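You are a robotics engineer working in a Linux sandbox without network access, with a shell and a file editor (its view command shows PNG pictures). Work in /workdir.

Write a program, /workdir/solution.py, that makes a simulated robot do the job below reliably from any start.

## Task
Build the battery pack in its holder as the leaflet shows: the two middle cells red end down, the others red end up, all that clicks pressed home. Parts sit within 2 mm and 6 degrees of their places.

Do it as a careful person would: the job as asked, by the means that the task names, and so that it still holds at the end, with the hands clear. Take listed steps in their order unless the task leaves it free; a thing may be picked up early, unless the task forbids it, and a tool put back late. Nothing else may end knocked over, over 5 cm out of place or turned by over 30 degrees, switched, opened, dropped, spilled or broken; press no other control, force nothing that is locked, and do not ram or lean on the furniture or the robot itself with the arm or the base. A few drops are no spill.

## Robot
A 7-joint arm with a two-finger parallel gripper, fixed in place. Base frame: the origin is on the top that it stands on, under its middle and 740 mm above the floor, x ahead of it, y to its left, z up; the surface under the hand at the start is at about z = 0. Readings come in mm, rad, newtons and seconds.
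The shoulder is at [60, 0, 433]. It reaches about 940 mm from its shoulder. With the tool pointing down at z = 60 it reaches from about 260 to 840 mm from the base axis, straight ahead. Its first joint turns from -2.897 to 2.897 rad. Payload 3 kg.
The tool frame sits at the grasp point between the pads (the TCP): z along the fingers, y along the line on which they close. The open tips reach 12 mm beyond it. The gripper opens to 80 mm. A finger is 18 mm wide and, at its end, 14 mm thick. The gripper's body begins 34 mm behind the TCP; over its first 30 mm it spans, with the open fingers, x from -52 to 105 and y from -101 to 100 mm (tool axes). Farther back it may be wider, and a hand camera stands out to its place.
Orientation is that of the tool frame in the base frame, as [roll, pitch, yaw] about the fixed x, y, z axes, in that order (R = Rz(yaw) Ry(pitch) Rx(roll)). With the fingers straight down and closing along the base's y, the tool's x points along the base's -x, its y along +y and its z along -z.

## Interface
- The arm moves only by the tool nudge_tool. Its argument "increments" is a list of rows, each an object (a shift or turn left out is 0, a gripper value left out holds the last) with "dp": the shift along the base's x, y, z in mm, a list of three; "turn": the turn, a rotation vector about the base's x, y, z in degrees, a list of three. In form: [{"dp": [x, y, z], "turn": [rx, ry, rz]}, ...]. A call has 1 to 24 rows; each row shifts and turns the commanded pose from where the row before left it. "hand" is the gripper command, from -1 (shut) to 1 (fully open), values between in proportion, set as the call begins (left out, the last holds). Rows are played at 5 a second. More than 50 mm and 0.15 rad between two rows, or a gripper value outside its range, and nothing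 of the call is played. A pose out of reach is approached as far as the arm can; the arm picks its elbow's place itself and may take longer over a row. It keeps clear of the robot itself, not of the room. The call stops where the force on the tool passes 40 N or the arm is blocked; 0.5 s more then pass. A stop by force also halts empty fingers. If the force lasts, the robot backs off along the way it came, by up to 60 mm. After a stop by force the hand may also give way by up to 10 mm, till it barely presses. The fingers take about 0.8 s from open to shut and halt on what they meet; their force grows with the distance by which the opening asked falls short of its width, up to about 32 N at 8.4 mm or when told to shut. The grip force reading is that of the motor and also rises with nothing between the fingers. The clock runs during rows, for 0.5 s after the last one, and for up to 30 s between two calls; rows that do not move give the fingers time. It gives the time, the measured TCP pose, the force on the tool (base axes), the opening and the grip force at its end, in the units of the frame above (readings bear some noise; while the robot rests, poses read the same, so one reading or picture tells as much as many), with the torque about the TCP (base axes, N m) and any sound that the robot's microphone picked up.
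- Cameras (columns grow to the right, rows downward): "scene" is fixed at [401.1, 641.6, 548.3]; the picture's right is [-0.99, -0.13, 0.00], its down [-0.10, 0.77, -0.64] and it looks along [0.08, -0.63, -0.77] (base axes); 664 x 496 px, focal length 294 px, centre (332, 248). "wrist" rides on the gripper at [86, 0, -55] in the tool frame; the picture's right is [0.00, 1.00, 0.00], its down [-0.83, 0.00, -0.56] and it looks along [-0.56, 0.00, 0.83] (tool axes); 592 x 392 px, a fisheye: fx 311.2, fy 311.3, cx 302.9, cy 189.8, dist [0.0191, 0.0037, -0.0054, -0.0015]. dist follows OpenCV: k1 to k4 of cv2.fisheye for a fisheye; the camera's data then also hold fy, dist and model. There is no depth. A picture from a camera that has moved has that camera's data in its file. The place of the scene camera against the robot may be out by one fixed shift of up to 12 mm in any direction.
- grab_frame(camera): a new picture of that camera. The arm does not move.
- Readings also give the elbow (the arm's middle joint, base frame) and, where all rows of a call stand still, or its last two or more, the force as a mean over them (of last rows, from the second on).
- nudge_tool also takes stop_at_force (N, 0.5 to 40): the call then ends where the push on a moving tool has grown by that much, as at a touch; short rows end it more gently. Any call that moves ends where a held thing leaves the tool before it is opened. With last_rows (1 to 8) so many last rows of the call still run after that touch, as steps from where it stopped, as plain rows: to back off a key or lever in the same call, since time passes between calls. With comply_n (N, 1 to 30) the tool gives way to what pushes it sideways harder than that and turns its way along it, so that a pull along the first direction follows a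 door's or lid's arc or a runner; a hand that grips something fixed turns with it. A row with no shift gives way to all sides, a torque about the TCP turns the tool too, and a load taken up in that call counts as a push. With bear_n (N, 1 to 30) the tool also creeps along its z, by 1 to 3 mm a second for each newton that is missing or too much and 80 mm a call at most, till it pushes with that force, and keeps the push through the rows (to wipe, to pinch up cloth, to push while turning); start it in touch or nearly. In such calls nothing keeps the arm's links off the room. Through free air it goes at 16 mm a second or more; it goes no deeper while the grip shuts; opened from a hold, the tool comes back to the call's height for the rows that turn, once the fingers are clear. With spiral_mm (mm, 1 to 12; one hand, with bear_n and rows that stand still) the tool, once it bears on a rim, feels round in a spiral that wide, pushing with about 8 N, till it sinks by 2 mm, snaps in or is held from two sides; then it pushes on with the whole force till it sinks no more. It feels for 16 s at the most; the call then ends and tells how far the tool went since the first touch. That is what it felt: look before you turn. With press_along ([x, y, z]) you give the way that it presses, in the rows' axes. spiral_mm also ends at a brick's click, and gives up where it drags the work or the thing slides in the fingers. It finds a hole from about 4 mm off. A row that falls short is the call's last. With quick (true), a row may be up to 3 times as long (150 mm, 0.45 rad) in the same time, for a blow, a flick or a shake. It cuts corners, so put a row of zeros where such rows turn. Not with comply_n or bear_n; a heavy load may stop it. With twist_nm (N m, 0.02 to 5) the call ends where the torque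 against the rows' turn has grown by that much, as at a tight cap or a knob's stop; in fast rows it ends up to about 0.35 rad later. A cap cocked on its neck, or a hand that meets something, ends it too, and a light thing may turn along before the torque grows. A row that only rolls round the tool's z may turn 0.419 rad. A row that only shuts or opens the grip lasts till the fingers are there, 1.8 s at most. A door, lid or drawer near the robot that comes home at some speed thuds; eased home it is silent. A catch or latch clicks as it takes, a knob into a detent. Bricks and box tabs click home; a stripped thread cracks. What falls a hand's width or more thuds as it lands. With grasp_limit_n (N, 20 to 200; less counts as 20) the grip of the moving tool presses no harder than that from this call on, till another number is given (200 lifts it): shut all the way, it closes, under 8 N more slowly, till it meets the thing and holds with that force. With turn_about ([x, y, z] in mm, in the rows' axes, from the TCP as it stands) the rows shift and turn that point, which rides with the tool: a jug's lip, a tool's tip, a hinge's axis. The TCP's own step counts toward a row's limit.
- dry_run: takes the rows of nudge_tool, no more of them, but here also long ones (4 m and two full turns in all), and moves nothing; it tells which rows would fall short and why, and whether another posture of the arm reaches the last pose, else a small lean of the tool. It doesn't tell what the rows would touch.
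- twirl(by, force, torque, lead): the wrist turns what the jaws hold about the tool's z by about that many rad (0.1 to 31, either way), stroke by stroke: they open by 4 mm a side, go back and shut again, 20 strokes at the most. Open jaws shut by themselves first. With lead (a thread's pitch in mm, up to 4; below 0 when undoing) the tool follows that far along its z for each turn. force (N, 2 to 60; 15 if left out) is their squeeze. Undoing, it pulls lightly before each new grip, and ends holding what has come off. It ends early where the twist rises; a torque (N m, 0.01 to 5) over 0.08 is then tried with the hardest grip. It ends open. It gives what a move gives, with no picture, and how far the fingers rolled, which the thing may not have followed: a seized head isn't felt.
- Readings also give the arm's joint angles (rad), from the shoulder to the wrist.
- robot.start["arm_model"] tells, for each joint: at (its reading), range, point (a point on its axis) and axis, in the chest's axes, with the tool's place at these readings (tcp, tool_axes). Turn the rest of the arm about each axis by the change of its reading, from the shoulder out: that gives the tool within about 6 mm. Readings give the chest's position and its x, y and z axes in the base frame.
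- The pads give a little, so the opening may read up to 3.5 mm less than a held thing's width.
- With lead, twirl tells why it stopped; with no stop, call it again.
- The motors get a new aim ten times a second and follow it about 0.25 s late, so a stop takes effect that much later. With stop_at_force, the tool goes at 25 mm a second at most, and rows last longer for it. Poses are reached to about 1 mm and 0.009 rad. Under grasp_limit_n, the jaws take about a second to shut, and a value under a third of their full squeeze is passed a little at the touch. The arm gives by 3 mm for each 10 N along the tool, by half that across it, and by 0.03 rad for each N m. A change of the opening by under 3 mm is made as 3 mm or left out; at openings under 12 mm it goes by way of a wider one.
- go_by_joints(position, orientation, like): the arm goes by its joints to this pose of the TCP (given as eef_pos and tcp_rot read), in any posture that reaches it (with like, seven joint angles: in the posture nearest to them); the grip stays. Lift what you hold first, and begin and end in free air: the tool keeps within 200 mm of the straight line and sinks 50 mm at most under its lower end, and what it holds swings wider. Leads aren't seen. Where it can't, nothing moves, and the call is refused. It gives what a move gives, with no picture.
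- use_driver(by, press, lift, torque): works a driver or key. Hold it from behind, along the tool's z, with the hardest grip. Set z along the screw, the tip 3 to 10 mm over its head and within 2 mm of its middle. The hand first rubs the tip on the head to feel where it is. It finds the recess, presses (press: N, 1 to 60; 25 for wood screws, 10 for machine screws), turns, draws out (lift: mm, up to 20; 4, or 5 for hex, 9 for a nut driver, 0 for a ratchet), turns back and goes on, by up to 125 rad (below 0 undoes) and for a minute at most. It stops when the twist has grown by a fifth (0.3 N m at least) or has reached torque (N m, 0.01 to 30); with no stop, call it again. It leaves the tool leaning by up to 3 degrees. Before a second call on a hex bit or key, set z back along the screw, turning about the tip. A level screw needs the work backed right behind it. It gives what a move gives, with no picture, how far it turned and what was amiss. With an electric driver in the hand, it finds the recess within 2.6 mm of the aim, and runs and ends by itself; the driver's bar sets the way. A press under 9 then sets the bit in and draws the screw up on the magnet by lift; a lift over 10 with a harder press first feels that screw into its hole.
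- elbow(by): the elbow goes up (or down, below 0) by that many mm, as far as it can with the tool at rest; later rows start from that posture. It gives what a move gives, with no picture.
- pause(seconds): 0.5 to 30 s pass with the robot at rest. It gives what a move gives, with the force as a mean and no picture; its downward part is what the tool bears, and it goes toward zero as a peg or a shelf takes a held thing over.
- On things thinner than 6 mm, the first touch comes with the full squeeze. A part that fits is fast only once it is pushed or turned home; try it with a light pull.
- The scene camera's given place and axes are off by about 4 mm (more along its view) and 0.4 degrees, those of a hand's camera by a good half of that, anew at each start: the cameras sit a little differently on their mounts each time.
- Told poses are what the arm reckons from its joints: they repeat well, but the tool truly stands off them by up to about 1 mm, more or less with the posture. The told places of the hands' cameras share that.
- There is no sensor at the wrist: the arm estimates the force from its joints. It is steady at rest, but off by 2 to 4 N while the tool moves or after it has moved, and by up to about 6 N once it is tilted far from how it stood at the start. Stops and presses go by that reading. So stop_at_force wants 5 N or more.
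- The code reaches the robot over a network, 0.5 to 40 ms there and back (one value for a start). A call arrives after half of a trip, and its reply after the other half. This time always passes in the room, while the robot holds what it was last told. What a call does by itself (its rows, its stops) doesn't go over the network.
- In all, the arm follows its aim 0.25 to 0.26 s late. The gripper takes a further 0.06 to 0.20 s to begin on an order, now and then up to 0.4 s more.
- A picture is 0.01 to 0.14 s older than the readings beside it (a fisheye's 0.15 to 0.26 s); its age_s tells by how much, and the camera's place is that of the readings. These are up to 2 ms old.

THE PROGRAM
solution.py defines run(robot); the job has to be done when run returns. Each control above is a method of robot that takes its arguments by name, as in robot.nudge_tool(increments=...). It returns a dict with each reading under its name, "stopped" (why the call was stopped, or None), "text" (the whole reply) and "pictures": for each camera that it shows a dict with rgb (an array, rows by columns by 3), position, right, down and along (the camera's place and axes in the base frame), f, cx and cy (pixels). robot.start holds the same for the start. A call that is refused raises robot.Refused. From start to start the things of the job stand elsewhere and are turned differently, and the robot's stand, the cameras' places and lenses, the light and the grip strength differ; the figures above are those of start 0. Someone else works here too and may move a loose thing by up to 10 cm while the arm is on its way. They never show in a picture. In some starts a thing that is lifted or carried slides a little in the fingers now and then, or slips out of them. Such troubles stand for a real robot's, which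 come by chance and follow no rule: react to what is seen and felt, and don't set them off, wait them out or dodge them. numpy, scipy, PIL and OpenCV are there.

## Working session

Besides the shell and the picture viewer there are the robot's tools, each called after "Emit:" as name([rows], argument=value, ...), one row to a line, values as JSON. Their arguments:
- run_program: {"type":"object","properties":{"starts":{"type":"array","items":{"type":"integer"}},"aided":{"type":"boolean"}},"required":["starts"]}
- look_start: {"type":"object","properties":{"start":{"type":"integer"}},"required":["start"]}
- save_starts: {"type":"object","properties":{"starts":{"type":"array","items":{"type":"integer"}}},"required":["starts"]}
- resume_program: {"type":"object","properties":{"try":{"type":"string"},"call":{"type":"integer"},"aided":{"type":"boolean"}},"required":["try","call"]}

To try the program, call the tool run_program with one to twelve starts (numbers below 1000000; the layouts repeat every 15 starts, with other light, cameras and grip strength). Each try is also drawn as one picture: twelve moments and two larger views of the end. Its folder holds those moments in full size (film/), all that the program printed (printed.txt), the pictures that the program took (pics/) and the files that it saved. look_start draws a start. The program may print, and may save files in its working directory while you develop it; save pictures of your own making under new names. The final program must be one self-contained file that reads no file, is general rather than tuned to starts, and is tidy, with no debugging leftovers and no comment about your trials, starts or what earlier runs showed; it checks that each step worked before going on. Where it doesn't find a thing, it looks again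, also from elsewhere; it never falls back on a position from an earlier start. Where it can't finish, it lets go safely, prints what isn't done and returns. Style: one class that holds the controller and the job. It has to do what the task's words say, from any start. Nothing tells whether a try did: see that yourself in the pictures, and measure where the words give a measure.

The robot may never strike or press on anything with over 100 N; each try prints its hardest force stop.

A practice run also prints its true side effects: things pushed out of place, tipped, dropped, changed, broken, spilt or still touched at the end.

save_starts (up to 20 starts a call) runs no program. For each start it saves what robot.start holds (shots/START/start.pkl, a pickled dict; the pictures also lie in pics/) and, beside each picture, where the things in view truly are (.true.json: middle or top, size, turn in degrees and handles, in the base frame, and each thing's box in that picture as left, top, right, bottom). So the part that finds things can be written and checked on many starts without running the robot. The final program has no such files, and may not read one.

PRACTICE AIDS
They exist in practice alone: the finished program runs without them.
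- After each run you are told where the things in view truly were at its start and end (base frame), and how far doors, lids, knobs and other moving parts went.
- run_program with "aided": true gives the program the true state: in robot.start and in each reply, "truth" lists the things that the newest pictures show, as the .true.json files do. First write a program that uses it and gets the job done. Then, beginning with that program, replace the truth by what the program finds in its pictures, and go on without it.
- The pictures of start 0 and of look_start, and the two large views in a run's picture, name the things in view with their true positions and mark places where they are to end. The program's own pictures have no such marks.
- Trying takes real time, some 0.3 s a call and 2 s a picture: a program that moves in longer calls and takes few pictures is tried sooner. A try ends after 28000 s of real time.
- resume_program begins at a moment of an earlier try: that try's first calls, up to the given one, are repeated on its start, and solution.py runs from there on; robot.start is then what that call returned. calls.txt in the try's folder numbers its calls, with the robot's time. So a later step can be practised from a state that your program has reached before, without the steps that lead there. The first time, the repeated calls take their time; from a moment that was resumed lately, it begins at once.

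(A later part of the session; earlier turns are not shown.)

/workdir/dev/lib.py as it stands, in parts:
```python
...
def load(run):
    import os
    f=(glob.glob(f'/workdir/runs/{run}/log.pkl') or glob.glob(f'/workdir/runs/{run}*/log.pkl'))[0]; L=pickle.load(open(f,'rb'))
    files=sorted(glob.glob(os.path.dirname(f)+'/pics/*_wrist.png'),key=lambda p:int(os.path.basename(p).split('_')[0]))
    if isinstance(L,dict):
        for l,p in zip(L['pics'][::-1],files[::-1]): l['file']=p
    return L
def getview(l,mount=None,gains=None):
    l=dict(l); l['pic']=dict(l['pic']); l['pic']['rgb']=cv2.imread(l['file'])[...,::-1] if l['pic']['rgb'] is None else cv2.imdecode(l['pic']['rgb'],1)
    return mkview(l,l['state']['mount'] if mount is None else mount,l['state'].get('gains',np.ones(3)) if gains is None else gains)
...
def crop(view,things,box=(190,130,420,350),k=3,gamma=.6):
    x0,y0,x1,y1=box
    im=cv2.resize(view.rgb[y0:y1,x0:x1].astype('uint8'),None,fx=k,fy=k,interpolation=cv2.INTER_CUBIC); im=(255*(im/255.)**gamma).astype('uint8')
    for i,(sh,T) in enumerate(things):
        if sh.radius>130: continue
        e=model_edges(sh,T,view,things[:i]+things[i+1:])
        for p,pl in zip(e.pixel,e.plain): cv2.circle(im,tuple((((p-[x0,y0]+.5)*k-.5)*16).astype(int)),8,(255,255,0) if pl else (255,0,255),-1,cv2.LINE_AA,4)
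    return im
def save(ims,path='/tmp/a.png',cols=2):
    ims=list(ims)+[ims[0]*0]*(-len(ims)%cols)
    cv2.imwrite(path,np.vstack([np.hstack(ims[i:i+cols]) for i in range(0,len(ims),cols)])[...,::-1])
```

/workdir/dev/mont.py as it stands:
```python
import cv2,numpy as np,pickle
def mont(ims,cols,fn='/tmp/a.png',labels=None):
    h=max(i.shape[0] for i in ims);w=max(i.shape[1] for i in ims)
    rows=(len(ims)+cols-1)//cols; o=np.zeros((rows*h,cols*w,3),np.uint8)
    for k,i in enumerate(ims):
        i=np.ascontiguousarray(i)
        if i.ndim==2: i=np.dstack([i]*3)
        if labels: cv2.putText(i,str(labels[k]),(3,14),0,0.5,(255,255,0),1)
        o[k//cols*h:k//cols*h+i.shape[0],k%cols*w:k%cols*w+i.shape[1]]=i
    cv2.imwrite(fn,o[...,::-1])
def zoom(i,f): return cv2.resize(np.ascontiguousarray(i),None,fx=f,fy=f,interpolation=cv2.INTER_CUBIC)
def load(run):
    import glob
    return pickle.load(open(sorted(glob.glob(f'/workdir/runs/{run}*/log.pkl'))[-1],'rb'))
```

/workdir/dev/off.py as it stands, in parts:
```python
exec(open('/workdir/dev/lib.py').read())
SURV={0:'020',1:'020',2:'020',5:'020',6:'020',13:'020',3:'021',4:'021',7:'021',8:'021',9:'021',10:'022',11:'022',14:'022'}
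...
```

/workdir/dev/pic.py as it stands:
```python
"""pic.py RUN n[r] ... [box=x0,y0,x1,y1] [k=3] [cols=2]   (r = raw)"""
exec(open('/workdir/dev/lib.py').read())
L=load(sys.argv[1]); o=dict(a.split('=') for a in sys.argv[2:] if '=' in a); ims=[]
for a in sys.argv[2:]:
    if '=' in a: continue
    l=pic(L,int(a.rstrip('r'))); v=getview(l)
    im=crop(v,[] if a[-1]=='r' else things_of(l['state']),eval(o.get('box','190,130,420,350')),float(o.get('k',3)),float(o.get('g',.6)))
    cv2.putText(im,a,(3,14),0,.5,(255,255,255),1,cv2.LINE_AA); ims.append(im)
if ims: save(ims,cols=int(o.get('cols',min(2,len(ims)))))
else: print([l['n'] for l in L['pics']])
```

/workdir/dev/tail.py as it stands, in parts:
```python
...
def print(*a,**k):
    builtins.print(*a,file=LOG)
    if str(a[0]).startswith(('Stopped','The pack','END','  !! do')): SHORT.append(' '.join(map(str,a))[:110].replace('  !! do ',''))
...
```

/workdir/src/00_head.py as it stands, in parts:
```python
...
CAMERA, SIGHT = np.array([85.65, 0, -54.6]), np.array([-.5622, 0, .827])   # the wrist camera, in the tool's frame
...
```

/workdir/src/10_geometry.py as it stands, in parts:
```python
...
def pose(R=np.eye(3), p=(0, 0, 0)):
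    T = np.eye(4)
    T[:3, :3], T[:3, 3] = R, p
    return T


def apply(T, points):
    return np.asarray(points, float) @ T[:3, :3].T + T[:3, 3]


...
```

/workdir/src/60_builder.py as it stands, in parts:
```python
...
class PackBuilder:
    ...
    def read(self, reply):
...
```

Emit:
run_program(starts=[46,47,48,49,50,51,52,53,55,56,57,59], aided=true)

```text
start 46: the program ran to its end; ended at 1671 s after 1161 calls; force stops 0; side effects: none; picture: runs/028_start46/film.png
truly, at the start (base frame, mm): pack foot middle [628.0, -116.0, 6.0], turned 77.0 degrees; lower cell spacer middle [725.0, 196.0, 10.0], turned 10.0 degrees; lithium cell middle [236.0, 83.0, 37.0], turned 47.0 degrees; lithium cell middle [271.0, 254.0, 33.0], turned 156.0 degrees; lithium cell middle [282.0, 97.0, 37.0], turned -17.0 degrees; lithium cell middle [267.0, 146.0, 37.0], turned -7.0 degrees; lithium cell middle [423.0, -80.0, 33.0], turned -41.0 degrees; lithium cell middle [467.0, 173.0, 33.0], turned 16.0 degrees; upper cell spacer middle [877.0, 122.0, 7.0], turned -14.0 degrees; wide bus plate middle [512.0, -116.0, 8.0], turned -157.0 degrees; narrow bus plate middle [797.0, -28.0, 8.0], turned -49.0 degrees; insulating plate middle [225.0, -3.0, 18.0], turned -1.0 degrees; protection board middle [468.0, 59.0, 21.0], turned 170.0 degrees; red fuse middle [587.0, -13.0, 3.0], turned -18.0 degrees; charge indicator middle [393.0, 267.0, 7.0], turned 112.0 degrees; pack sleeve middle [567.0, 174.0, 28.0], turned -39.0 degrees
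truly, at the end (base frame, mm): pack foot middle [500.0, 55.0, 15.0], turned 180.0 degrees; pack sleeve middle [500.0, 55.0, 58.0], turned -180.0 degrees; pack lid middle [500.0, 55.0, 106.0], turned 0.0 degrees; dust cap middle [500.0, 55.0, 122.0], turned 42.0 degrees; parts board middle [284.0, -5.0, 8.0], turned -1.0 degrees; cell board middle [274.0, 122.0, 8.0], turned 17.0 degrees; leaflet middle [503.0, 402.0, 133.0], turned 1.0 degrees
The pack is built. | END calls 1161 real 2508 wait 1671 sim 1671

start 47: the program ran to its end; ended at 1555 s after 1113 calls; force stops 0; side effects: none; picture: runs/028_start47/film.png
truly, at the start (base frame, mm): pack foot middle [475.0, -2.0, 6.0], turned 173.0 degrees; lower cell spacer middle [212.0, -45.0, 10.0], turned 36.0 degrees; lithium cell middle [905.0, -95.0, 33.0], turned -93.0 degrees; lithium cell middle [802.0, -188.0, 37.0], turned -167.0 degrees; lithium cell middle [755.0, -136.0, 37.0], turned 145.0 degrees; lithium cell middle [753.0, -300.0, 33.0], turned 80.0 degrees; lithium cell middle [643.0, -119.0, 33.0], turned -35.0 degrees; lithium cell middle [546.0, -284.0, 33.0], turned 165.0 degrees; upper cell spacer middle [95.0, -221.0, 7.0], turned -82.0 degrees; wide bus plate middle [694.0, -283.0, 8.0], turned -175.0 degrees; narrow bus plate middle [203.0, -282.0, 8.0], turned 156.0 degrees; insulating plate middle [811.0, -47.0, 18.0], turned 168.0 degrees; protection board middle [855.0, -249.0, 5.0], turned 72.0 degrees; red fuse middle [597.0, -212.0, 3.0], turned 159.0 degrees; charge indicator middle [406.0, -100.0, 7.0], turned 53.0 degrees; pack sleeve middle [349.0, 36.0, 28.0], turned -126.0 degrees
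truly, at the end (base frame, mm): pack foot middle [550.0, -105.0, 15.0], turned -180.0 degrees; pack sleeve middle [550.0, -105.0, 58.0], turned 0.0 degrees; pack lid middle [550.0, -105.0, 106.0], turned 180.0 degrees; dust cap middle [550.0, -105.0, 122.0], turned -33.0 degrees; cell board middle [754.0, -162.0, 8.0], turned 179.0 degrees; parts board middle [754.0, -35.0, 8.0], turned 168.0 degrees; leaflet middle [524.0, -443.0, 133.0], turned -178.0 degrees
The pack is built. | END calls 1113 real 2462 wait 1718 sim 1555

start 48: the program ran to its end; ended at 1608 s after 1135 calls; force stops 0; side effects: none; picture: runs/028_start48/film.png
truly, at the start (base frame, mm): pack foot middle [430.0, 286.0, 6.0], turned 76.0 degrees; lower cell spacer middle [323.0, 362.0, 10.0], turned -170.0 degrees; lithium cell middle [885.0, 100.0, 33.0], turned -148.0 degrees; lithium cell middle [676.0, -32.0, 33.0], turned -98.0 degrees; lithium cell middle [659.0, 151.0, 33.0], turned 43.0 degrees; lithium cell middle [745.0, 104.0, 37.0], turned 156.0 degrees; lithium cell middle [566.0, 87.0, 33.0], turned 50.0 degrees; lithium cell middle [609.0, 68.0, 33.0], turned -77.0 degrees; upper cell spacer middle [175.0, 334.0, 7.0], turned 15.0 degrees; wide bus plate middle [572.0, 342.0, 8.0], turned -149.0 degrees; narrow bus plate middle [317.0, 207.0, 8.0], turned -70.0 degrees; insulating plate middle [812.0, 287.0, 18.0], turned -168.0 degrees; protection board middle [414.0, 287.0, 15.0], turned -148.0 degrees; red fuse middle [454.0, 68.0, 14.0], turned -54.0 degrees; charge indicator middle [569.0, 42.0, 7.0], turned 65.0 degrees; pack sleeve middle [231.0, 36.0, 28.0], turned -98.0 degrees
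truly, at the end (base frame, mm): pack foot middle [550.0, 195.0, 15.0], turned 180.0 degrees; pack sleeve middle [550.0, 195.0, 58.0], turned -180.0 degrees; pack lid middle [550.0, 195.0, 106.0], turned 0.0 degrees; dust cap middle [550.0, 195.0, 122.0], turned 140.0 degrees; cell board middle [745.0, 130.0, 8.0], turned -180.0 degrees; parts board middle [754.0, 275.0, 8.0], turned -168.0 degrees; leaflet middle [419.0, -126.0, 133.0], turned 180.0 degrees
The pack is built. | END calls 1135 real 2473 wait 1719 sim 1608

start 49: the program ran to its end; ended at 1609 s after 1159 calls; force stops 0; side effects: none; picture: runs/028_start49/film.png
truly, at the start (base frame, mm): pack foot middle [434.0, 328.0, 6.0], turned -145.0 degrees; lower cell spacer middle [567.0, 360.0, 10.0], turned -24.0 degrees; lithium cell middle [830.0, 144.0, 37.0], turned -168.0 degrees; lithium cell middle [688.0, 36.0, 33.0], turned -83.0 degrees; lithium cell middle [785.0, 158.0, 37.0], turned 129.0 degrees; lithium cell middle [602.0, 28.0, 33.0], turned -172.0 degrees; lithium cell middle [454.0, 215.0, 33.0], turned 156.0 degrees; lithium cell middle [645.0, 81.0, 33.0], turned -94.0 degrees; upper cell spacer middle [165.0, 329.0, 7.0], turned 25.0 degrees; wide bus plate middle [376.0, 193.0, 8.0], turned 158.0 degrees; narrow bus plate middle [290.0, 39.0, 8.0], turned -31.0 degrees; insulating plate middle [811.0, 289.0, 18.0], turned 153.0 degrees; protection board middle [550.0, 99.0, 5.0], turned -72.0 degrees; red fuse middle [543.0, 288.0, 3.0], turned -36.0 degrees; charge indicator middle [594.0, 265.0, 7.0], turned 118.0 degrees; pack sleeve middle [282.0, 297.0, 28.0], turned 115.0 degrees
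truly, at the end (base frame, mm): pack foot middle [550.0, 195.0, 15.0], turned 180.0 degrees; pack sleeve middle [550.0, 195.0, 58.0], turned 0.0 degrees; pack lid middle [550.0, 195.0, 106.0], turned -180.0 degrees; dust cap middle [550.0, 195.0, 122.0], turned -169.0 degrees; cell board middle [777.0, 133.0, 8.0], turned 163.0 degrees; leaflet middle [557.0, -108.0, 133.0], turned 179.0 degrees; parts board middle [758.0, 316.0, 8.0], turned 153.0 degrees
The pack is built. | END calls 1159 real 2485 wait 1740 sim 1609

start 50: the program ran to its end; ended at 1711 s after 1216 calls; force stops 0; side effects: none; picture: runs/028_start50/film.png
truly, at the start (base frame, mm): pack foot middle [680.0, -171.0, 6.0], turned 169.0 degrees; lower cell spacer middle [413.0, -155.0, 10.0], turned -54.0 degrees; lithium cell middle [761.0, -466.0, 33.0], turned -99.0 degrees; lithium cell middle [499.0, -453.0, 33.0], turned -106.0 degrees; lithium cell middle [647.0, -313.0, 33.0], turned 130.0 degrees; lithium cell middle [549.0, -530.0, 33.0], turned -129.0 degrees; lithium cell middle [581.0, -196.0, 33.0], turned 107.0 degrees; lithium cell middle [383.0, -267.0, 33.0], turned -73.0 degrees; upper cell spacer middle [283.0, 95.0, 7.0], turned 139.0 degrees; wide bus plate middle [231.0, -140.0, 8.0], turned -46.0 degrees; narrow bus plate middle [539.0, -88.0, 8.0], turned 18.0 degrees; insulating plate middle [815.0, -352.0, 18.0], turned 135.0 degrees; protection board middle [464.0, -357.0, 5.0], turned 16.0 degrees; red fuse middle [468.0, -226.0, 13.0], turned 113.0 degrees; charge indicator middle [658.0, -553.0, 7.0], turned 179.0 degrees; pack sleeve middle [272.0, -58.0, 28.0], turned 155.0 degrees
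truly, at the end (base frame, mm): pack foot middle [527.0, -251.0, 15.0], turned -45.0 degrees; pack sleeve middle [527.0, -251.0, 58.0], turned 135.0 degrees; pack lid middle [527.0, -251.0, 106.0], turned -45.0 degrees; dust cap middle [527.0, -251.0, 122.0], turned 89.0 degrees; cell board middle [619.0, -435.0, 8.0], turned 135.0 degrees; parts board middle [774.0, -310.0, 8.0], turned 135.0 degrees; leaflet middle [261.0, -459.0, 133.0], turned 130.0 degrees
The pack is built. | END calls 1216 real 2683 wait 1873 sim 1711

start 51: the program ran to its end; ended at 1719 s after 1193 calls; force stops 0; side effects: none; picture: runs/028_start51/film.png
truly, at the start (base frame, mm): pack foot middle [651.0, -42.0, 6.0], turned -30.0 degrees; lower cell spacer middle [548.0, -99.0, 10.0], turned -27.0 degrees; lithium cell middle [292.0, -136.0, 33.0], turned 109.0 degrees; lithium cell middle [209.0, 245.0, 33.0], turned 30.0 degrees; lithium cell middle [332.0, -131.0, 33.0], turned -62.0 degrees; lithium cell middle [325.0, 228.0, 33.0], turned 109.0 degrees; lithium cell middle [451.0, -76.0, 33.0], turned 8.0 degrees; lithium cell middle [394.0, 223.0, 33.0], turned -82.0 degrees; upper cell spacer middle [878.0, 153.0, 7.0], turned -142.0 degrees; wide bus plate middle [560.0, 168.0, 8.0], turned 62.0 degrees; narrow bus plate middle [464.0, 141.0, 8.0], turned 16.0 degrees; insulating plate middle [228.0, -7.0, 18.0], turned 3.0 degrees; protection board middle [580.0, 204.0, 6.0], turned -117.0 degrees; red fuse middle [647.0, -61.0, 11.0], turned 60.0 degrees; charge indicator middle [195.0, 95.0, 7.0], turned 41.0 degrees; pack sleeve middle [876.0, -45.0, 28.0], turned -176.0 degrees
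truly, at the end (base frame, mm): pack foot middle [500.0, 55.0, 15.0], turned 0.0 degrees; pack sleeve middle [500.0, 55.0, 58.0], turned 180.0 degrees; pack lid middle [500.0, 55.0, 106.0], turned 0.0 degrees; dust cap middle [500.0, 55.0, 122.0], turned -39.0 degrees; cell board middle [305.0, 120.0, 8.0], turned 0.0 degrees; parts board middle [287.0, -3.0, 8.0], turned 3.0 degrees; leaflet middle [429.0, 394.0, 133.0], turned 6.0 degrees
The pack is built. | END calls 1193 real 2579 wait 1808 sim 1719

start 52: the program ran to its end; ended at 1731 s after 1220 calls; force stops 0; side effects: none; picture: runs/028_start52/film.png
truly, at the start (base frame, mm): pack foot middle [550.0, 51.0, 6.0], turned -93.0 degrees; lower cell spacer middle [242.0, 16.0, 10.0], turned -53.0 degrees; lithium cell middle [818.0, -131.0, 33.0], turned -51.0 degrees; lithium cell middle [907.0, -96.0, 33.0], turned 129.0 degrees; lithium cell middle [707.0, -160.0, 37.0], turned 140.0 degrees; lithium cell middle [701.0, -212.0, 37.0], turned 150.0 degrees; lithium cell middle [542.0, -239.0, 33.0], turned -124.0 degrees; lithium cell middle [738.0, -284.0, 33.0], turned 61.0 degrees; upper cell spacer middle [137.0, -205.0, 7.0], turned 50.0 degrees; wide bus plate middle [439.0, -194.0, 8.0], turned 114.0 degrees; narrow bus plate middle [442.0, 45.0, 8.0], turned -46.0 degrees; insulating plate middle [809.0, -40.0, 18.0], turned -180.0 degrees; protection board middle [579.0, 39.0, 16.0], turned -169.0 degrees; red fuse middle [551.0, -145.0, 13.0], turned -93.0 degrees; charge indicator middle [452.0, -47.0, 7.0], turned 103.0 degrees; pack sleeve middle [260.0, -154.0, 28.0], turned -174.0 degrees
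truly, at the end (base frame, mm): pack foot middle [550.0, -105.0, 15.0], turned -180.0 degrees; pack sleeve middle [550.0, -105.0, 58.0], turned 0.0 degrees; pack lid middle [550.0, -105.0, 106.0], turned -180.0 degrees; dust cap middle [550.0, -105.0, 122.0], turned -152.0 degrees; cell board middle [704.0, -186.0, 8.0], turned 174.0 degrees; parts board middle [750.0, -40.0, 8.0], turned -180.0 degrees; leaflet middle [590.0, -439.0, 133.0], turned -173.0 degrees
The pack is built. | END calls 1220 real 2704 wait 1922 sim 1731

start 53: the program ran to its end; ended at 1621 s after 1121 calls; force stops 0; side effects: none; picture: runs/028_start53/film.png
truly, at the start (base frame, mm): pack foot middle [598.0, -502.0, 6.0], turned 97.0 degrees; lower cell spacer middle [776.0, -327.0, 10.0], turned 63.0 degrees; lithium cell middle [272.0, -121.0, 33.0], turned -15.0 degrees; lithium cell middle [405.0, -6.0, 33.0], turned -127.0 degrees; lithium cell middle [315.0, -104.0, 37.0], turned -77.0 degrees; lithium cell middle [350.0, -66.0, 37.0], turned -67.0 degrees; lithium cell middle [328.0, -414.0, 33.0], turned 50.0 degrees; lithium cell middle [486.0, -141.0, 33.0], turned 151.0 degrees; upper cell spacer middle [400.0, -432.0, 7.0], turned -133.0 degrees; wide bus plate middle [539.0, -286.0, 8.0], turned 17.0 degrees; narrow bus plate middle [419.0, -176.0, 8.0], turned -19.0 degrees; insulating plate middle [199.0, -142.0, 18.0], turned -45.0 degrees; protection board middle [348.0, -266.0, 13.0], turned -110.0 degrees; red fuse middle [290.0, -325.0, 3.0], turned -71.0 degrees; charge indicator middle [507.0, -449.0, 7.0], turned -99.0 degrees; pack sleeve middle [700.0, -553.0, 28.0], turned 35.0 degrees
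truly, at the end (base frame, mm): pack foot middle [428.0, -279.0, 15.0], turned -45.0 degrees; pack sleeve middle [428.0, -279.0, 58.0], turned -45.0 degrees; pack lid middle [428.0, -279.0, 106.0], turned -45.0 degrees; dust cap middle [428.0, -279.0, 122.0], turned -161.0 degrees; parts board middle [240.0, -184.0, 8.0], turned -45.0 degrees; cell board middle [333.0, -85.0, 8.0], turned -43.0 degrees; leaflet middle [555.0, 38.0, 133.0], turned -44.0 degrees
The pack is built. | END calls 1121 real 2576 wait 1790 sim 1620

start 55: the program ran to its end; ended at 1640 s after 1137 calls; force stops 1, the hardest at 40 N; side effects: none; picture: runs/028_start55/film.png
truly, at the start (base frame, mm): pack foot middle [334.0, -330.0, 6.0], turned -136.0 degrees; lower cell spacer middle [579.0, -423.0, 10.0], turned -23.0 degrees; lithium cell middle [296.0, -105.0, 37.0], turned -4.0 degrees; lithium cell middle [372.0, 55.0, 33.0], turned 130.0 degrees; lithium cell middle [336.0, -132.0, 37.0], turned -68.0 degrees; lithium cell middle [365.0, -89.0, 37.0], turned -58.0 degrees; lithium cell middle [225.0, -309.0, 33.0], turned -139.0 degrees; lithium cell middle [558.0, -267.0, 33.0], turned 128.0 degrees; upper cell spacer middle [451.0, -512.0, 7.0], turned 45.0 degrees; wide bus plate middle [466.0, -175.0, 8.0], turned 28.0 degrees; narrow bus plate middle [599.0, -334.0, 8.0], turned 48.0 degrees; insulating plate middle [154.0, -138.0, 18.0], turned -43.0 degrees; protection board middle [330.0, -414.0, 5.0], turned -19.0 degrees; red fuse middle [383.0, -10.0, 3.0], turned 73.0 degrees; charge indicator middle [491.0, -407.0, 7.0], turned -128.0 degrees; pack sleeve middle [721.0, -378.0, 28.0], turned -141.0 degrees
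truly, at the end (base frame, mm): pack foot middle [428.0, -279.0, 15.0], turned 135.0 degrees; pack sleeve middle [428.0, -279.0, 58.0], turned 135.0 degrees; pack lid middle [428.0, -279.0, 106.0], turned -45.0 degrees; dust cap middle [428.0, -279.0, 122.0], turned -70.0 degrees; cell board middle [350.0, -110.0, 8.0], turned -34.0 degrees; parts board middle [197.0, -178.0, 8.0], turned -43.0 degrees; leaflet middle [724.0, -58.0, 133.0], turned -42.0 degrees
The pack is built. | END calls 1137 real 2522 wait 1735 sim 1640

start 56: the program did not end by itself; ended at 2576 s after 1900 calls; force stops 0; side effects: bp cell2 is still touched; picture: runs/028_start56/film.png
truly, at the start (base frame, mm): pack foot middle [281.0, -85.0, 6.0], turned -140.0 degrees; lower cell spacer middle [533.0, -90.0, 10.0], turned 167.0 degrees; lithium cell middle [712.0, -505.0, 33.0], turned 4.0 degrees; lithium cell middle [622.0, -565.0, 33.0], turned 26.0 degrees; lithium cell middle [540.0, -334.0, 33.0], turned -151.0 degrees; lithium cell middle [450.0, -413.0, 33.0], turned 85.0 degrees; lithium cell middle [620.0, -238.0, 33.0], turned 8.0 degrees; lithium cell middle [363.0, -360.0, 33.0], turned 44.0 degrees; upper cell spacer middle [249.0, 150.0, 7.0], turned 132.0 degrees; wide bus plate middle [342.0, -186.0, 8.0], turned 12.0 degrees; narrow bus plate middle [697.0, -225.0, 8.0], turned 141.0 degrees; insulating plate middle [758.0, -423.0, 18.0], turned 136.0 degrees; protection board middle [431.0, -124.0, 5.0], turned 120.0 degrees; red fuse middle [492.0, -324.0, 3.0], turned -62.0 degrees; charge indicator middle [644.0, -132.0, 7.0], turned 103.0 degrees; pack sleeve middle [206.0, -171.0, 28.0], turned 94.0 degrees
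truly, at the end (base frame, mm): pack foot middle [526.0, -251.0, 16.0], turned -45.0 degrees; lower cell spacer middle [526.0, -251.0, 26.0], turned 135.0 degrees; lithium cell middle [712.0, -505.0, 33.0], turned 4.0 degrees; lithium cell middle [622.0, -565.0, 33.0], turned 26.0 degrees; lithium cell middle [546.0, -170.0, 159.0], turned -153.0 degrees; lithium cell middle [450.0, -413.0, 33.0], turned 85.0 degrees; lithium cell middle [620.0, -238.0, 33.0], turned 8.0 degrees; lithium cell middle [534.0, -242.0, 49.0], turned 30.0 degrees; upper cell spacer middle [249.0, 150.0, 7.0], turned 132.0 degrees; wide bus plate middle [342.0, -186.0, 8.0], turned 12.0 degrees; narrow bus plate middle [697.0, -225.0, 8.0], turned 141.0 degrees; protection board middle [431.0, -124.0, 5.0], turned 120.0 degrees; red fuse middle [492.0, -324.0, 3.0], turned -62.0 degrees; charge indicator middle [644.0, -132.0, 7.0], turned 103.0 degrees; pack sleeve middle [206.0, -170.0, 28.0], turned 94.0 degrees; pack lid middle [449.0, 32.0, 16.0], turned -70.0 degrees
Traceback (most recent call last):
  File "solution.py", line 886, in call
    self.read(getattr(self.robot, control)(**arguments))
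              ~~~~~~~~~~~~~~~~~~~~~~~~~~~~^^^^^^^^^^^^^
  File "solution.py", line 1589, in f
    if s.n>CFG.get('call',0)+int(CFG.get('cap',1900)) or t-T0>int(CFG.get('secs',5400)): raise KeyboardInterrupt
                                                                                         ^^^^^^^^^^^^^^^^^^^^^^^
KeyboardInterrupt
END calls 1901 real 2967 wait 1791 sim 2576

start 57: the program ran to its end; ended at 640 s after 278 calls; force stops 0; side effects: none; picture: runs/028_start57/film.png
truly, at the start (base frame, mm): pack foot middle [339.0, -22.0, 6.0], turned 49.0 degrees; lower cell spacer middle [615.0, -124.0, 10.0], turned -129.0 degrees; lithium cell middle [631.0, -566.0, 33.0], turned -160.0 degrees; lithium cell middle [699.0, -527.0, 33.0], turned 34.0 degrees; lithium cell middle [645.0, -249.0, 33.0], turned 50.0 degrees; lithium cell middle [531.0, -367.0, 33.0], turned 104.0 degrees; lithium cell middle [647.0, -191.0, 33.0], turned 166.0 degrees; lithium cell middle [490.0, -399.0, 33.0], turned 27.0 degrees; upper cell spacer middle [271.0, 99.0, 7.0], turned -54.0 degrees; wide bus plate middle [209.0, -97.0, 8.0], turned 89.0 degrees; narrow bus plate middle [442.0, -102.0, 8.0], turned -137.0 degrees; insulating plate middle [762.0, -414.0, 18.0], turned 136.0 degrees; protection board middle [567.0, -286.0, 19.0], turned -26.0 degrees; red fuse middle [761.0, -251.0, 3.0], turned -44.0 degrees; charge indicator middle [552.0, -160.0, 7.0], turned -103.0 degrees; pack sleeve middle [494.0, -41.0, 28.0], turned 147.0 degrees
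truly, at the end (base frame, mm): pack foot middle [339.0, -22.0, 6.0], turned 49.0 degrees; lower cell spacer middle [615.0, -124.0, 10.0], turned -129.0 degrees; lithium cell middle [631.0, -566.0, 33.0], turned -160.0 degrees; lithium cell middle [699.0, -527.0, 33.0], turned 34.0 degrees; lithium cell middle [645.0, -249.0, 33.0], turned 50.0 degrees; lithium cell middle [531.0, -367.0, 33.0], turned 104.0 degrees; lithium cell middle [647.0, -191.0, 33.0], turned 166.0 degrees; lithium cell middle [490.0, -399.0, 33.0], turned 27.0 degrees; upper cell spacer middle [271.0, 99.0, 7.0], turned -54.0 degrees; wide bus plate middle [209.0, -97.0, 8.0], turned 89.0 degrees; narrow bus plate middle [442.0, -102.0, 8.0], turned -137.0 degrees; insulating plate middle [762.0, -414.0, 18.0], turned 136.0 degrees; protection board middle [567.0, -286.0, 19.0], turned -26.0 degrees; red fuse middle [761.0, -251.0, 3.0], turned -44.0 degrees; charge indicator middle [552.0, -160.0, 7.0], turned -103.0 degrees; pack sleeve middle [494.0, -41.0, 28.0], turned 147.0 degrees
Stopped, as the holder was not found. Not done: foot, lower spacer, cell, cell, cell, cell, cell, cell, upper  | END calls 278 real 1332 wait 388 sim 640

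start 59: the simulator could not run this start; take another
```

```bash
cd /workdir; ls runs/028_start48/film | tail -5; for s in 46 48 49 53 55; do grep -E "sleeve" runs/028_start$s/log.txt | grep -E "locate|inspect" | cut -c1-150; grep -A14 "=== do 15" runs/028_start$s/log.txt >/dev/null; awk '/=== do 15/{c++} c>=1' runs/028_start$s/log.txt | sed '/=== do 16/,$d' | grep inspect; done
```

```text
07_837s.png
08_978s.png
09_1144s.png
10_1412s.png
11_1608s.png
  locate@779 sleeve c=[567.2 171.1  27.1] up=[-0. -1.  0.] yaw 141.0 truth d=[ 0.2 -2.9 -0.9] yaw -39.0 tilt 90 [17s]
  locate@969 sleeve c=[ 707.9 -106.3   26.6] up=[ 0. -1.  0.] yaw 177.4 truth d=[-1.1 -1.3 -1.4] yaw -3.0 tilt 90 [42s]
  locate@1005 sleeve c=[643.  -89.9  35.4] up=[ 0. -0.  1.] yaw 162.9 truth d=[-0.  -0.9 -1.6] yaw -17.0 tilt 0 [34s]
    inspect@1049 q 0.56 [-1.3  1.3 -0.1] [0.3 1.  0.2]  d=[ 0.4 -1.6 -2.5] yaw -180.0 tilt 0
  locate@905 sleeve c=[231.4  35.6  27.9] up=[ 0. -1. -0.] yaw 82.5 truth d=[ 0.4 -0.4 -0.1] yaw -98.0 tilt 90 [14s]
  locate@939 sleeve c=[358.4 339.7  28.2] up=[ 0. -1.  0.] yaw 39.4 truth d=[0.4 0.7 0.2] yaw -141.0 tilt 90 [39s]
  locate@982 sleeve c=[358.6 355.   36.8] up=[ 0. -0.  1.] yaw 55.0 truth d=[ 0.6  0.  -0.2] yaw 55.0 tilt 0 [25s]
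    inspect@1024 q 0.56 [-0.6 -0.5  1.2] [-0.2  0.4  0.2]  d=[ 1.1 -0.5 -1.3] yaw -180.0 tilt 0
  locate@904 sleeve c=[282.7 297.3  28.5] up=[-0. -1.  0.] yaw -65.1 truth d=[0.7 0.3 0.5] yaw 115.0 tilt 90 [11s]
  locate@946 sleeve c=[390.7 323.8  36.5] up=[ 0. -0.  1.] yaw -131.7 truth d=[-0.3 -0.2 -0.5] yaw 48.0 tilt 0 [12s]
    inspect@986 q 0.50 [ 0.7 -0.9  1.3] [-0.8 -0.3  0.3]  d=[ 1.1 -0.5 -1.6] yaw 0.0 tilt 0
  locate@894 sleeve c=[ 699.7 -553.7   28.1] up=[-0. -1. -0.] yaw -144.9 truth d=[-0.3 -0.7  0.1] yaw 35.0 tilt 90 [13s]
  locate@926 sleeve c=[ 472.5 -482.2   28.3] up=[-0. -1. -0.] yaw -52.2 truth d=[-0.5  0.8  0.3] yaw 127.0 tilt 90 [47s]
  locate@964 sleeve c=[ 416.7 -493.1   36.5] up=[0. 0. 1.] yaw 129.8 truth d=[-0.3  0.9 -0.5] yaw 130.0 tilt 0 [11s]
    inspect@1008 q 0.57 [-0.3 -0.8  1. ] [-1.3  0.5  0.6]  d=[-0.8 -0.2 -1.6] yaw -44.0 tilt 0
  locate@879 sleeve c=[ 722.1 -379.4   28. ] up=[-0. -1. -0.] yaw 38.6 truth d=[ 1.1 -1.4  0. ] yaw -141.0 tilt 90 [14s]
  locate@906 sleeve c=[ 680.9 -327.4   36.6] up=[ 0.  0. -1.] yaw -141.1 truth d=[ 0.9 -0.4 -0.4] yaw -141.0 tilt 180 [28s]
  locate@948 sleeve c=[ 620.8 -335.    37. ] up=[-1. -0. -0.] yaw 156.4 truth d=[-0.2 -0.   0. ] yaw -112.0 tilt 90 [33s]
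  locate@984 sleeve c=[ 632.  -324.1   36.6] up=[-0.  0.  1.] yaw 70.5 truth d=[-0.  -0.1 -0.4] yaw -110.0 tilt 0 [23s]
    inspect@1024 q 0.46 [ 0.7 -0.7  0.6] [-0.8 -0.3 -0.1]  d=[-0.1  0.6 -1.6] yaw 135.0 tilt 0
```

```bash
cd /workdir && timeout 100 python dev/pic.py 028_start48 | tr ',' '\n' | awk '$1>1010 && $1<1085' | tr '\n' ' '; timeout 100 python dev/pic.py 028_start49 | tr ',' '\n' | awk '$1>970 && $1<1050' | tr '\n' ' '; python - <<'E'
import cv2,glob,numpy as np
ims=[]
for s in (48,49):
    im=cv2.imread(sorted(glob.glob(f'/workdir/runs/028_start{s}/film/*'))[-1]); print(im.shape); ims.append(im)
cv2.imwrite('/tmp/a.png',np.hstack(ims))
E
```

```text
 1012  1021  1024  1040  1044  1049  1059  1062  1069  1072  971  974  983  986  1005  1009  1013  1023  1026  1033  1036 (400, 640, 3)
(400, 640, 3)
```

View /tmp/a.png

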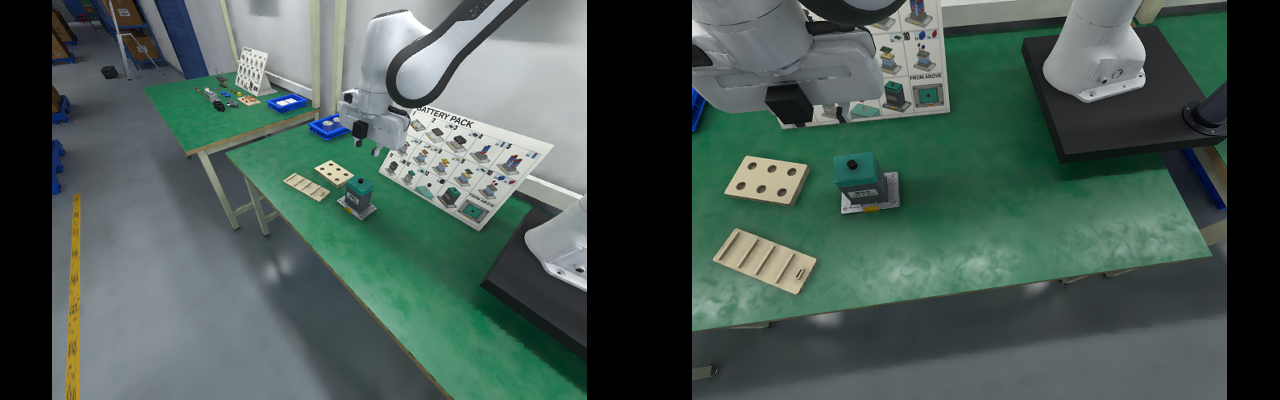

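```bash
cd /workdir && cat > /tmp/t.py <<'E'
exec(open('/workdir/dev/lib.py').read())
ims=[]
for run,ns in (('028_start48',(1021,1024,1069,1072)),('028_start49',(983,986,1033,1036)),('028_start46',None),('028_start53',None)):
    L=load(run)
    H=[t['T'] for t in L['end']['things'] if t['name']=='holder'][0]
    late=L['pics'][-16:]
    def side(l): v=apply(inv(H),apply(pose(l['R'],l['p']),CAMERA)); return v[1]/norm(v)
    for l in (min(late,key=side),max(late,key=side)):
        v=getview(l); im=crop(v,[],(170,70,440,330),1.4); cv2.putText(im,'%s %d %.1f'%(run[-2:],l['n'],side(l)),(3,14),0,.5,(255,255,255),1); ims.append(im)
save(ims,cols=4)
E
timeout 100 python /tmp/t.py
```

```text
(no output)
```

View /tmp/a.png

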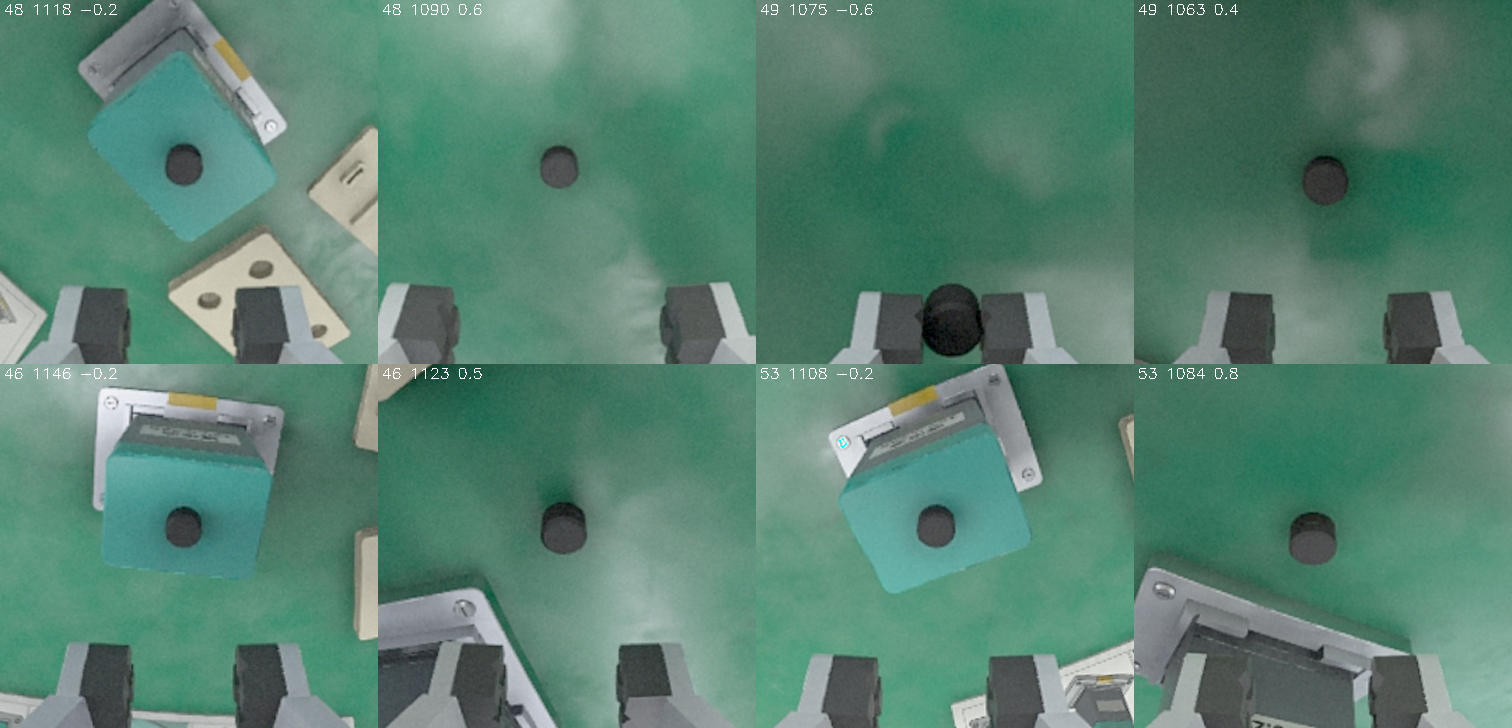

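```bash
cd /workdir && grep -n "=== do" runs/028_start56/log.txt | head -20; awk '/=== do 3/{c++} c>=1' runs/028_start56/log.txt | cut -c1-175 | head -42; echo ...; cat runs/028_start57/log.txt | cut -c1-150 | head
```

```text
3:=== do 0 foot call 64 t 83
12:=== do 0 foot call 91 t 150
23:=== do 1 lower spacer call 133 t 215
30:=== do 1 lower spacer call 151 t 239
39:=== do 1 lower spacer call 268 t 393
51:=== do 1 lower spacer call 535 t 736
60:=== do 1 lower spacer call 665 t 915
69:=== do 1 lower spacer call 790 t 1082
79:=== do 1 lower spacer call 927 t 1270
82:=== do 1 lower spacer call 938 t 1302
91:=== do 1 lower spacer call 1067 t 1472
102:=== do 1 lower spacer call 1274 t 1738
111:=== do 1 lower spacer call 1401 t 1907
121:=== do 1 lower spacer call 1585 t 2148
136:=== do 2 cell call 1732 t 2339
153:=== do 2 cell call 1812 t 2453
170:=== do 3 cell call 1881 t 2546
=== do 3 cell call 1881 t 2546
  locate@1881 cell c=[ 540.4 -333.7   32.5] up=[ 0. -0.  1.] yaw -179.9 truth d=[ 0.4  0.3 -0.5] yaw -151.0 tilt 0 
  plan_shift@1887 w 18 gap 6 tcp(part) [ 2.   7.3 48.6] tilt 45 cam -45 -> [535. -78.   9.] up [ 0.  1. -0.] 
  pick@1887 w 17.2 off [ 0.2  0.  -0. ] [ 0.1 -0.   0. ] 
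Traceback (most recent call last):
  File "solution.py", line 1661, in run
    globals()['b']=b; exec(CFG.get('code','b.build()'),globals())
                      ~~~~^^^^^^^^^^^^^^^^^^^^^^^^^^^^^^^^^^^^^^^
  File "<string>", line 1, in <module>
  File "solution.py", line 1559, in build
    self.persist(self.do, left[0])
    ~~~~~~~~~~~~^^^^^^^^^^^^^^^^^^
  File "solution.py", line 1544, in persist
    return action(*arguments)
  File "solution.py", line 1624, in f
    try: r=old(b,*a,**k)
           ~~~^^^^^^^^^^
  File "solution.py", line 1525, in do
    self.shift(thing, task)
    ~~~~~~~~~~^^^^^^^^^^^^^
  File "solution.py", line 1431, in shift
    return self.put_down(plan.place)
           ~~~~~~~~~~~~~^^^^^^^^^^^^
  File "solution.py", line 1624, in f
    try: r=old(b,*a,**k)
           ~~~^^^^^^^^^^
  File "solution.py", line 1330, in put_down
    self.travel(shifted(place, Z * 30) @ inv(thing.in_hand))
    ~~~~~~~~~~~^^^^^^^^^^^^^^^^^^^^^^^^^^^^^^^^^^^^^^^^^^^^^
  File "solution.py", line 960, in travel
    if all(self.swing(q) for q, before in zip(stops, [self.q] + stops) if abs(q - before).max() > .004):
       ~~~^^^^^^^^^^^^^^^^^^^^^^^^^^^^^^^^^^^^^^^^^^^^^^^^^^^^^^^^^^^^^^^^^^^^^^^^^^^^^^^^^^^^^^^^^^^^^
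  File "solution.py", line 960, in <genexpr>
    if all(self.swing(q) for q, before in zip(stops, [self.q] + stops) if abs(q - before).max() > .004):
           ~~~~~~~~~~^^^
  File "solution.py", line 968, in swing
    stopped = self.call("go_by_joints", position=T[:3, 3].tolist(), like=q.tolist(),
  File "solution.py", line 886, in call
    self.read(getattr(self.robot, control)(**arguments))
              ~~~~~~~~~~~~~~~~~~~~~~~~~~~~^^^^^^^^^^^^^
  File "solution.py", line 1589, in f
...
  !! find_holder the holder was not found
  !! find_holder the holder was not found
  !! find_holder the holder was not found
  !! find_holder the holder was not found
  !! find_holder the holder was not found
  !! find_holder the holder was not found
  !! find_holder the holder was not found
  !! find_holder the holder was not found
  !! find_holder the holder was not found
  !! find_holder the holder was not found
```

```bash
cd /workdir && for s in 46 47 48 49 50 51 52 53 55; do echo == $s $(grep -c spiral@ runs/028_start$s/log.txt) spirals; grep -E "!! (do|uncover|survey|find)|passed its|REFUSED|the force on|search@|fell short|blocked" runs/028_start$s/log.txt | cut -c1-150; done
```

```text
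== 46 1 spirals
  !! do the fingers missed the upper spacer
  search@602 upper spacer c=[924.   66.1   5.1] up=[-0.  0.  1.] yaw -15.8 truth d=[ 0.  -1.9 -1.9] yaw -16.0 tilt 0 [10s]
== 47 0 spirals
  !! do the lower spacer slipped out of the fingers
  search@120 lower spacer c=[211.7 -44.7  11.5] up=[0. 0. 1.] yaw 36.1 truth d=[-0.3 -0.7  1.5] yaw 36.0 tilt 0 [6s]
  !! do the cell slipped out of the fingers
  search@430 cell c=[ 753.9 -301.2   33. ] up=[-0.  0.  1.] yaw -90.0 truth d=[-0.1 -0.2  0. ] yaw 87.0 tilt 0 
== 48 1 spirals
  !! do the narrow bus plate is no longer where it was
  search@671 narrow bus plate c=[263.4 225.4   8.5] up=[ 0. -0.  1.] yaw 106.4 truth d=[0.4 0.4 0.5] yaw -74.0 tilt 0 [4s]
== 49 0 spirals
  !! do the cell slipped out of the fingers
  search@335 cell c=[647.5 180.8   9.8] up=[ 0. -1. -0.] yaw -83.4 truth d=[-0.5 -0.2  0.8] yaw -84.0 tilt 90 
  !! do the fingers missed the cell
  search@398 cell c=[712.1 229.3   9.7] up=[ 0. -1. -0.] yaw -66.3 truth d=[0.1 0.3 0.7] yaw 114.0 tilt 90 [7s]
  !! do the cap has moved in the fingers
== 50 1 spirals
  !! do the cell slipped out of the fingers
  search@529 cell c=[ 548.9 -530.2   34.2] up=[-0.  0.  1.] yaw -90.0 truth d=[-0.1 -1.2  1.2] yaw -131.0 tilt 0 
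      1109 nudge_tool {'stop_at_force': 8} [ 527.2 -251.4   86.6] F [-1.3 -2.2  0.7] w 56.1 stopped in row 14: the force on the tool heard: snap
== 51 1 spirals
  !! do the fingers missed the indicator
== 52 1 spirals
  !! do the cap has moved in the fingers
  !! do the cap has moved in the fingers
== 53 1 spirals
  !! do the wide bus plate slipped out of the fingers
  search@624 wide bus plate c=[ 538.4 -285.9    8.1] up=[-0.  0.  1.] yaw -167.9 truth d=[-0.6  0.1  0.1] yaw 12.0 tilt 0 
== 55 0 spirals
      179 go_by_joints {} [ 565.  -141.    48.7] F [ 1.2  0.9 -0.4] w 16.6 the force on the tool passed its limit a 
  !! put_down the arm was stopped on its way: the force on the tool passed its limit at 40 N (the readings are from after the stop); the commanded pos
  !! do the arm was stopped on its way: the force on the tool passed its limit at 40 N (the readings are from after the stop); the commanded pose is n
  !! do the narrow bus plate is no longer where it was
  search@628 narrow bus plate c=[ 605.  -406.4    8.1] up=[-0.  0.  1.] yaw 45.4 truth d=[-0.  -0.4  0.1] yaw 45.0 tilt 0 
      687 go_by_joints REFUSED it found no way there; nothing moved [ 161.5 -144.4  420. ] [-0.84 -0.63 -0.02  2.69 -0.08  1.86 -0.09] from [-0.86  0.
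  !! do the sleeve slipped out of the fingers
  search@906 sleeve c=[ 680.6 -327.6   36.5] up=[-0. -0. -1.] yaw -141.0 truth d=[ 0.6 -0.6 -0.5] yaw -141.0 tilt 180 [5s]
```

```bash
cd /workdir && sed -n 1,62p runs/028_start56/log.txt | cut -c1-185
```

```text
  find_holder@0 holder c=[ 527.1 -250.8    8.3] up=[-0. -0.  1.] yaw 135.0 mount [1.7 1.4 1.3] [-0.1  0.1 -0.1] leaflet [ 78. 246.  -3.] [75s]
  survey@39 missing [] [308s]
=== do 0 foot call 64 t 83
  locate@64 foot c=[280.6 -84.8   5.3] up=[0. 0. 1.] yaw 40.0 truth d=[-0.4  0.2 -0.7] yaw -140.0 tilt 0 [7s]
  plan_insertion@74 w 56 gap 6 tcp(part) [-0.   0.  16.3] tilt 0 cam -0 -> [ 527. -251.   10.] up [0. 0. 1.] 
  plan_insertion@74 w 56 gap 6 tcp(part) [-0.   0.  16.3] tilt 0 cam -0 -> [ 527. -251.   10.] up [0. 0. 1.] 
  plan_shift@74 w 56 gap 6 tcp(part) [ 2.9 -0.  16.3] tilt 15 cam +15 -> [369. 134.  -0.] up [0. 0. 1.] 
  pick@74 w 55.2 off [ 0.4 -0.   0.3] [-0.2 -0.1  0.2] 
  !! put_down the foot slipped out of the fingers
  !! do the foot slipped out of the fingers
      91 nudge_tool {} [370.3 130.9  47.8] F [-0.7  0.6 -1.2] w 0.0 stopped in row 1: the held thing left th 
=== do 0 foot call 91 t 150
  search@91 foot c=[368.9 133.6   4. ] up=[ 0. -0. -1.] yaw 120.1 truth d=[-0.1  0.6 -2. ] yaw 120.0 tilt 0 [6s]
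  locate@91 foot c=[369.2 133.3   5.3] up=[-0.  0.  1.] yaw -59.6 truth d=[ 0.2  0.3 -0.7] yaw 120.0 tilt 0 [19s]
  plan_insertion@105 w 56 gap 6 tcp(part) [ 0.  -0.  16.3] tilt 0 cam -0 -> [ 527. -251.   10.] up [-0. -0.  1.] 
  pick@105 w 55.3 off [-0.4  0.   0.2] [ 0.1 -0.  -0. ] 
    hold@120 still 0.87 [-0.4  0.1 -0.3] [ 0.2 -0.2  0. ] | slid 0.86 [-0.3  0.1 -0.3] [ 0.3 -0.3  0. ] | true [-0.2 -0.5 -0.8] 
    base [-0.2 -0.4 -0. ] 0.2
    hold@123 still 0.86 [ 0.1  0.  -0. ] [ 0.  -0.1  0. ] | slid 0.85 [ 0.2  0.  -0.1] [ 0.  -0.1  0.1] | true [-0.2 -0.5 -0.3] 
    base [ 0.  -0.5  0.2] 0.3
    sunk@125 [-0.3 -0.  -0. ] F [0.3 0.3 1.4]
    inspect@133 q 0.55 [ 0.1 -0.3 -0.1] [-0.2  0.1  0.4]  d=[ 0.1  0.1 -0.7] yaw -45.0 tilt 0
=== do 1 lower spacer call 133 t 215
  locate@133 lower spacer c=[533.8 -89.9   9.8] up=[-0.  0.  1.] yaw 167.6 truth d=[ 0.8  0.1 -0.2] yaw 167.0 tilt 0 [5s]
  plan_insertion@139 w 50 gap 6 tcp(part) [ 0.  -0.  19.4] tilt 0 cam -0 -> [ 527. -251.   16.] up [-0. -0.  1.] 
  pick@139 w 49.9 off [-0.1  0.   0.3] [ 0.1 -0.   0.3] 
      150 go_by_joints {} [ 526.2 -252.    65.1] F [0.6 1.8 0.3] w 5.9 the held thing left the tool; the comman 
  !! insert the lower spacer slipped out of the fingers
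  !! do the lower spacer slipped out of the fingers
=== do 1 lower spacer call 151 t 239
  survey@157 missing [] [26s]
  search@151 lower spacer c=[ 530.3 -249.1   28. ] up=[0.01 0.08 1.  ] yaw -45.6 truth d=[ 0.3 -1.1 -1. ] yaw 133.0 tilt 6 [27s]
  survey@198 missing [] [8s]
  search@192 lower spacer c=[ 530.1 -249.    28.2] up=[0.   0.07 1.  ] yaw -45.5 truth d=[ 0.1 -1.  -0.8] yaw 133.0 tilt 6 [9s]
  survey@240 missing [] [10s]
  search@234 lower spacer c=[ 530.5 -248.8   27.7] up=[0.   0.08 1.  ] yaw -46.0 truth d=[ 0.5 -0.8 -1.3] yaw 133.0 tilt 6 [13s]
  !! locate the lower spacer could not be made out
  !! do the lower spacer could not be made out
=== do 1 lower spacer call 268 t 393
  survey@281 missing [] [13s]
  search@275 lower spacer c=[ 219.1 -171.    14.4] up=[-0.  0.  1.] yaw 97.7 truth d=[-310.9   77.   -14.6] yaw 133.0 tilt 6 [14s]
  survey@327 missing ['lower spacer'] [26s]
  survey@357 missing [] [26s]
  search@318 lower spacer c=[ 225.4 -169.1   19.8] up=[ 0. -0.  1.] yaw 93.4 truth d=[-304.6   78.9   -9.2] yaw 133.0 tilt 6 [53s]
  survey@424 missing ['lower spacer'] [28s]
  survey@453 missing [] [20s]
  search@417 lower spacer c=[ 530.2 -248.6   27.6] up=[0.01 0.11 0.99] yaw -46.7 truth d=[ 0.2 -0.6 -1.4] yaw 133.0 tilt 6 [50s]
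  !! locate the lower spacer could not be made out
  !! do the lower spacer could not be made out
  survey@507 missing [] [10s]
=== do 1 lower spacer call 535 t 736
  survey@548 missing [] [14s]
  search@542 lower spacer c=[ 224.  -169.2   19.3] up=[-0. -0.  1.] yaw -87.9 truth d=[-306.    78.8   -9.7] yaw 133.0 tilt 6 [15s]
  survey@591 missing [] [14s]
  search@584 lower spacer c=[ 530.5 -248.6   27.3] up=[ 0.02 -0.08  1.  ] yaw 133.6 truth d=[ 0.5 -0.6 -1.7] yaw 133.0 tilt 6 [16s]
  survey@634 missing [] [8s]
  search@628 lower spacer c=[ 530.5 -249.    28.3] up=[-0.   -0.08  1.  ] yaw 134.0 truth d=[ 0.5 -1.  -0.7] yaw 133.0 tilt 6 [9s]
  !! locate the lower spacer could not be made out
  !! do the lower spacer could not be made out
=== do 1 lower spacer call 665 t 915
  survey@678 missing [] [13s]
  search@672 lower spacer c=[ 530.5 -248.8   28.3] up=[ 0.01 -0.09  1.  ] yaw 134.0 truth d=[ 0.5 -0.8 -0.7] yaw 133.0 tilt 6 [14s]
```

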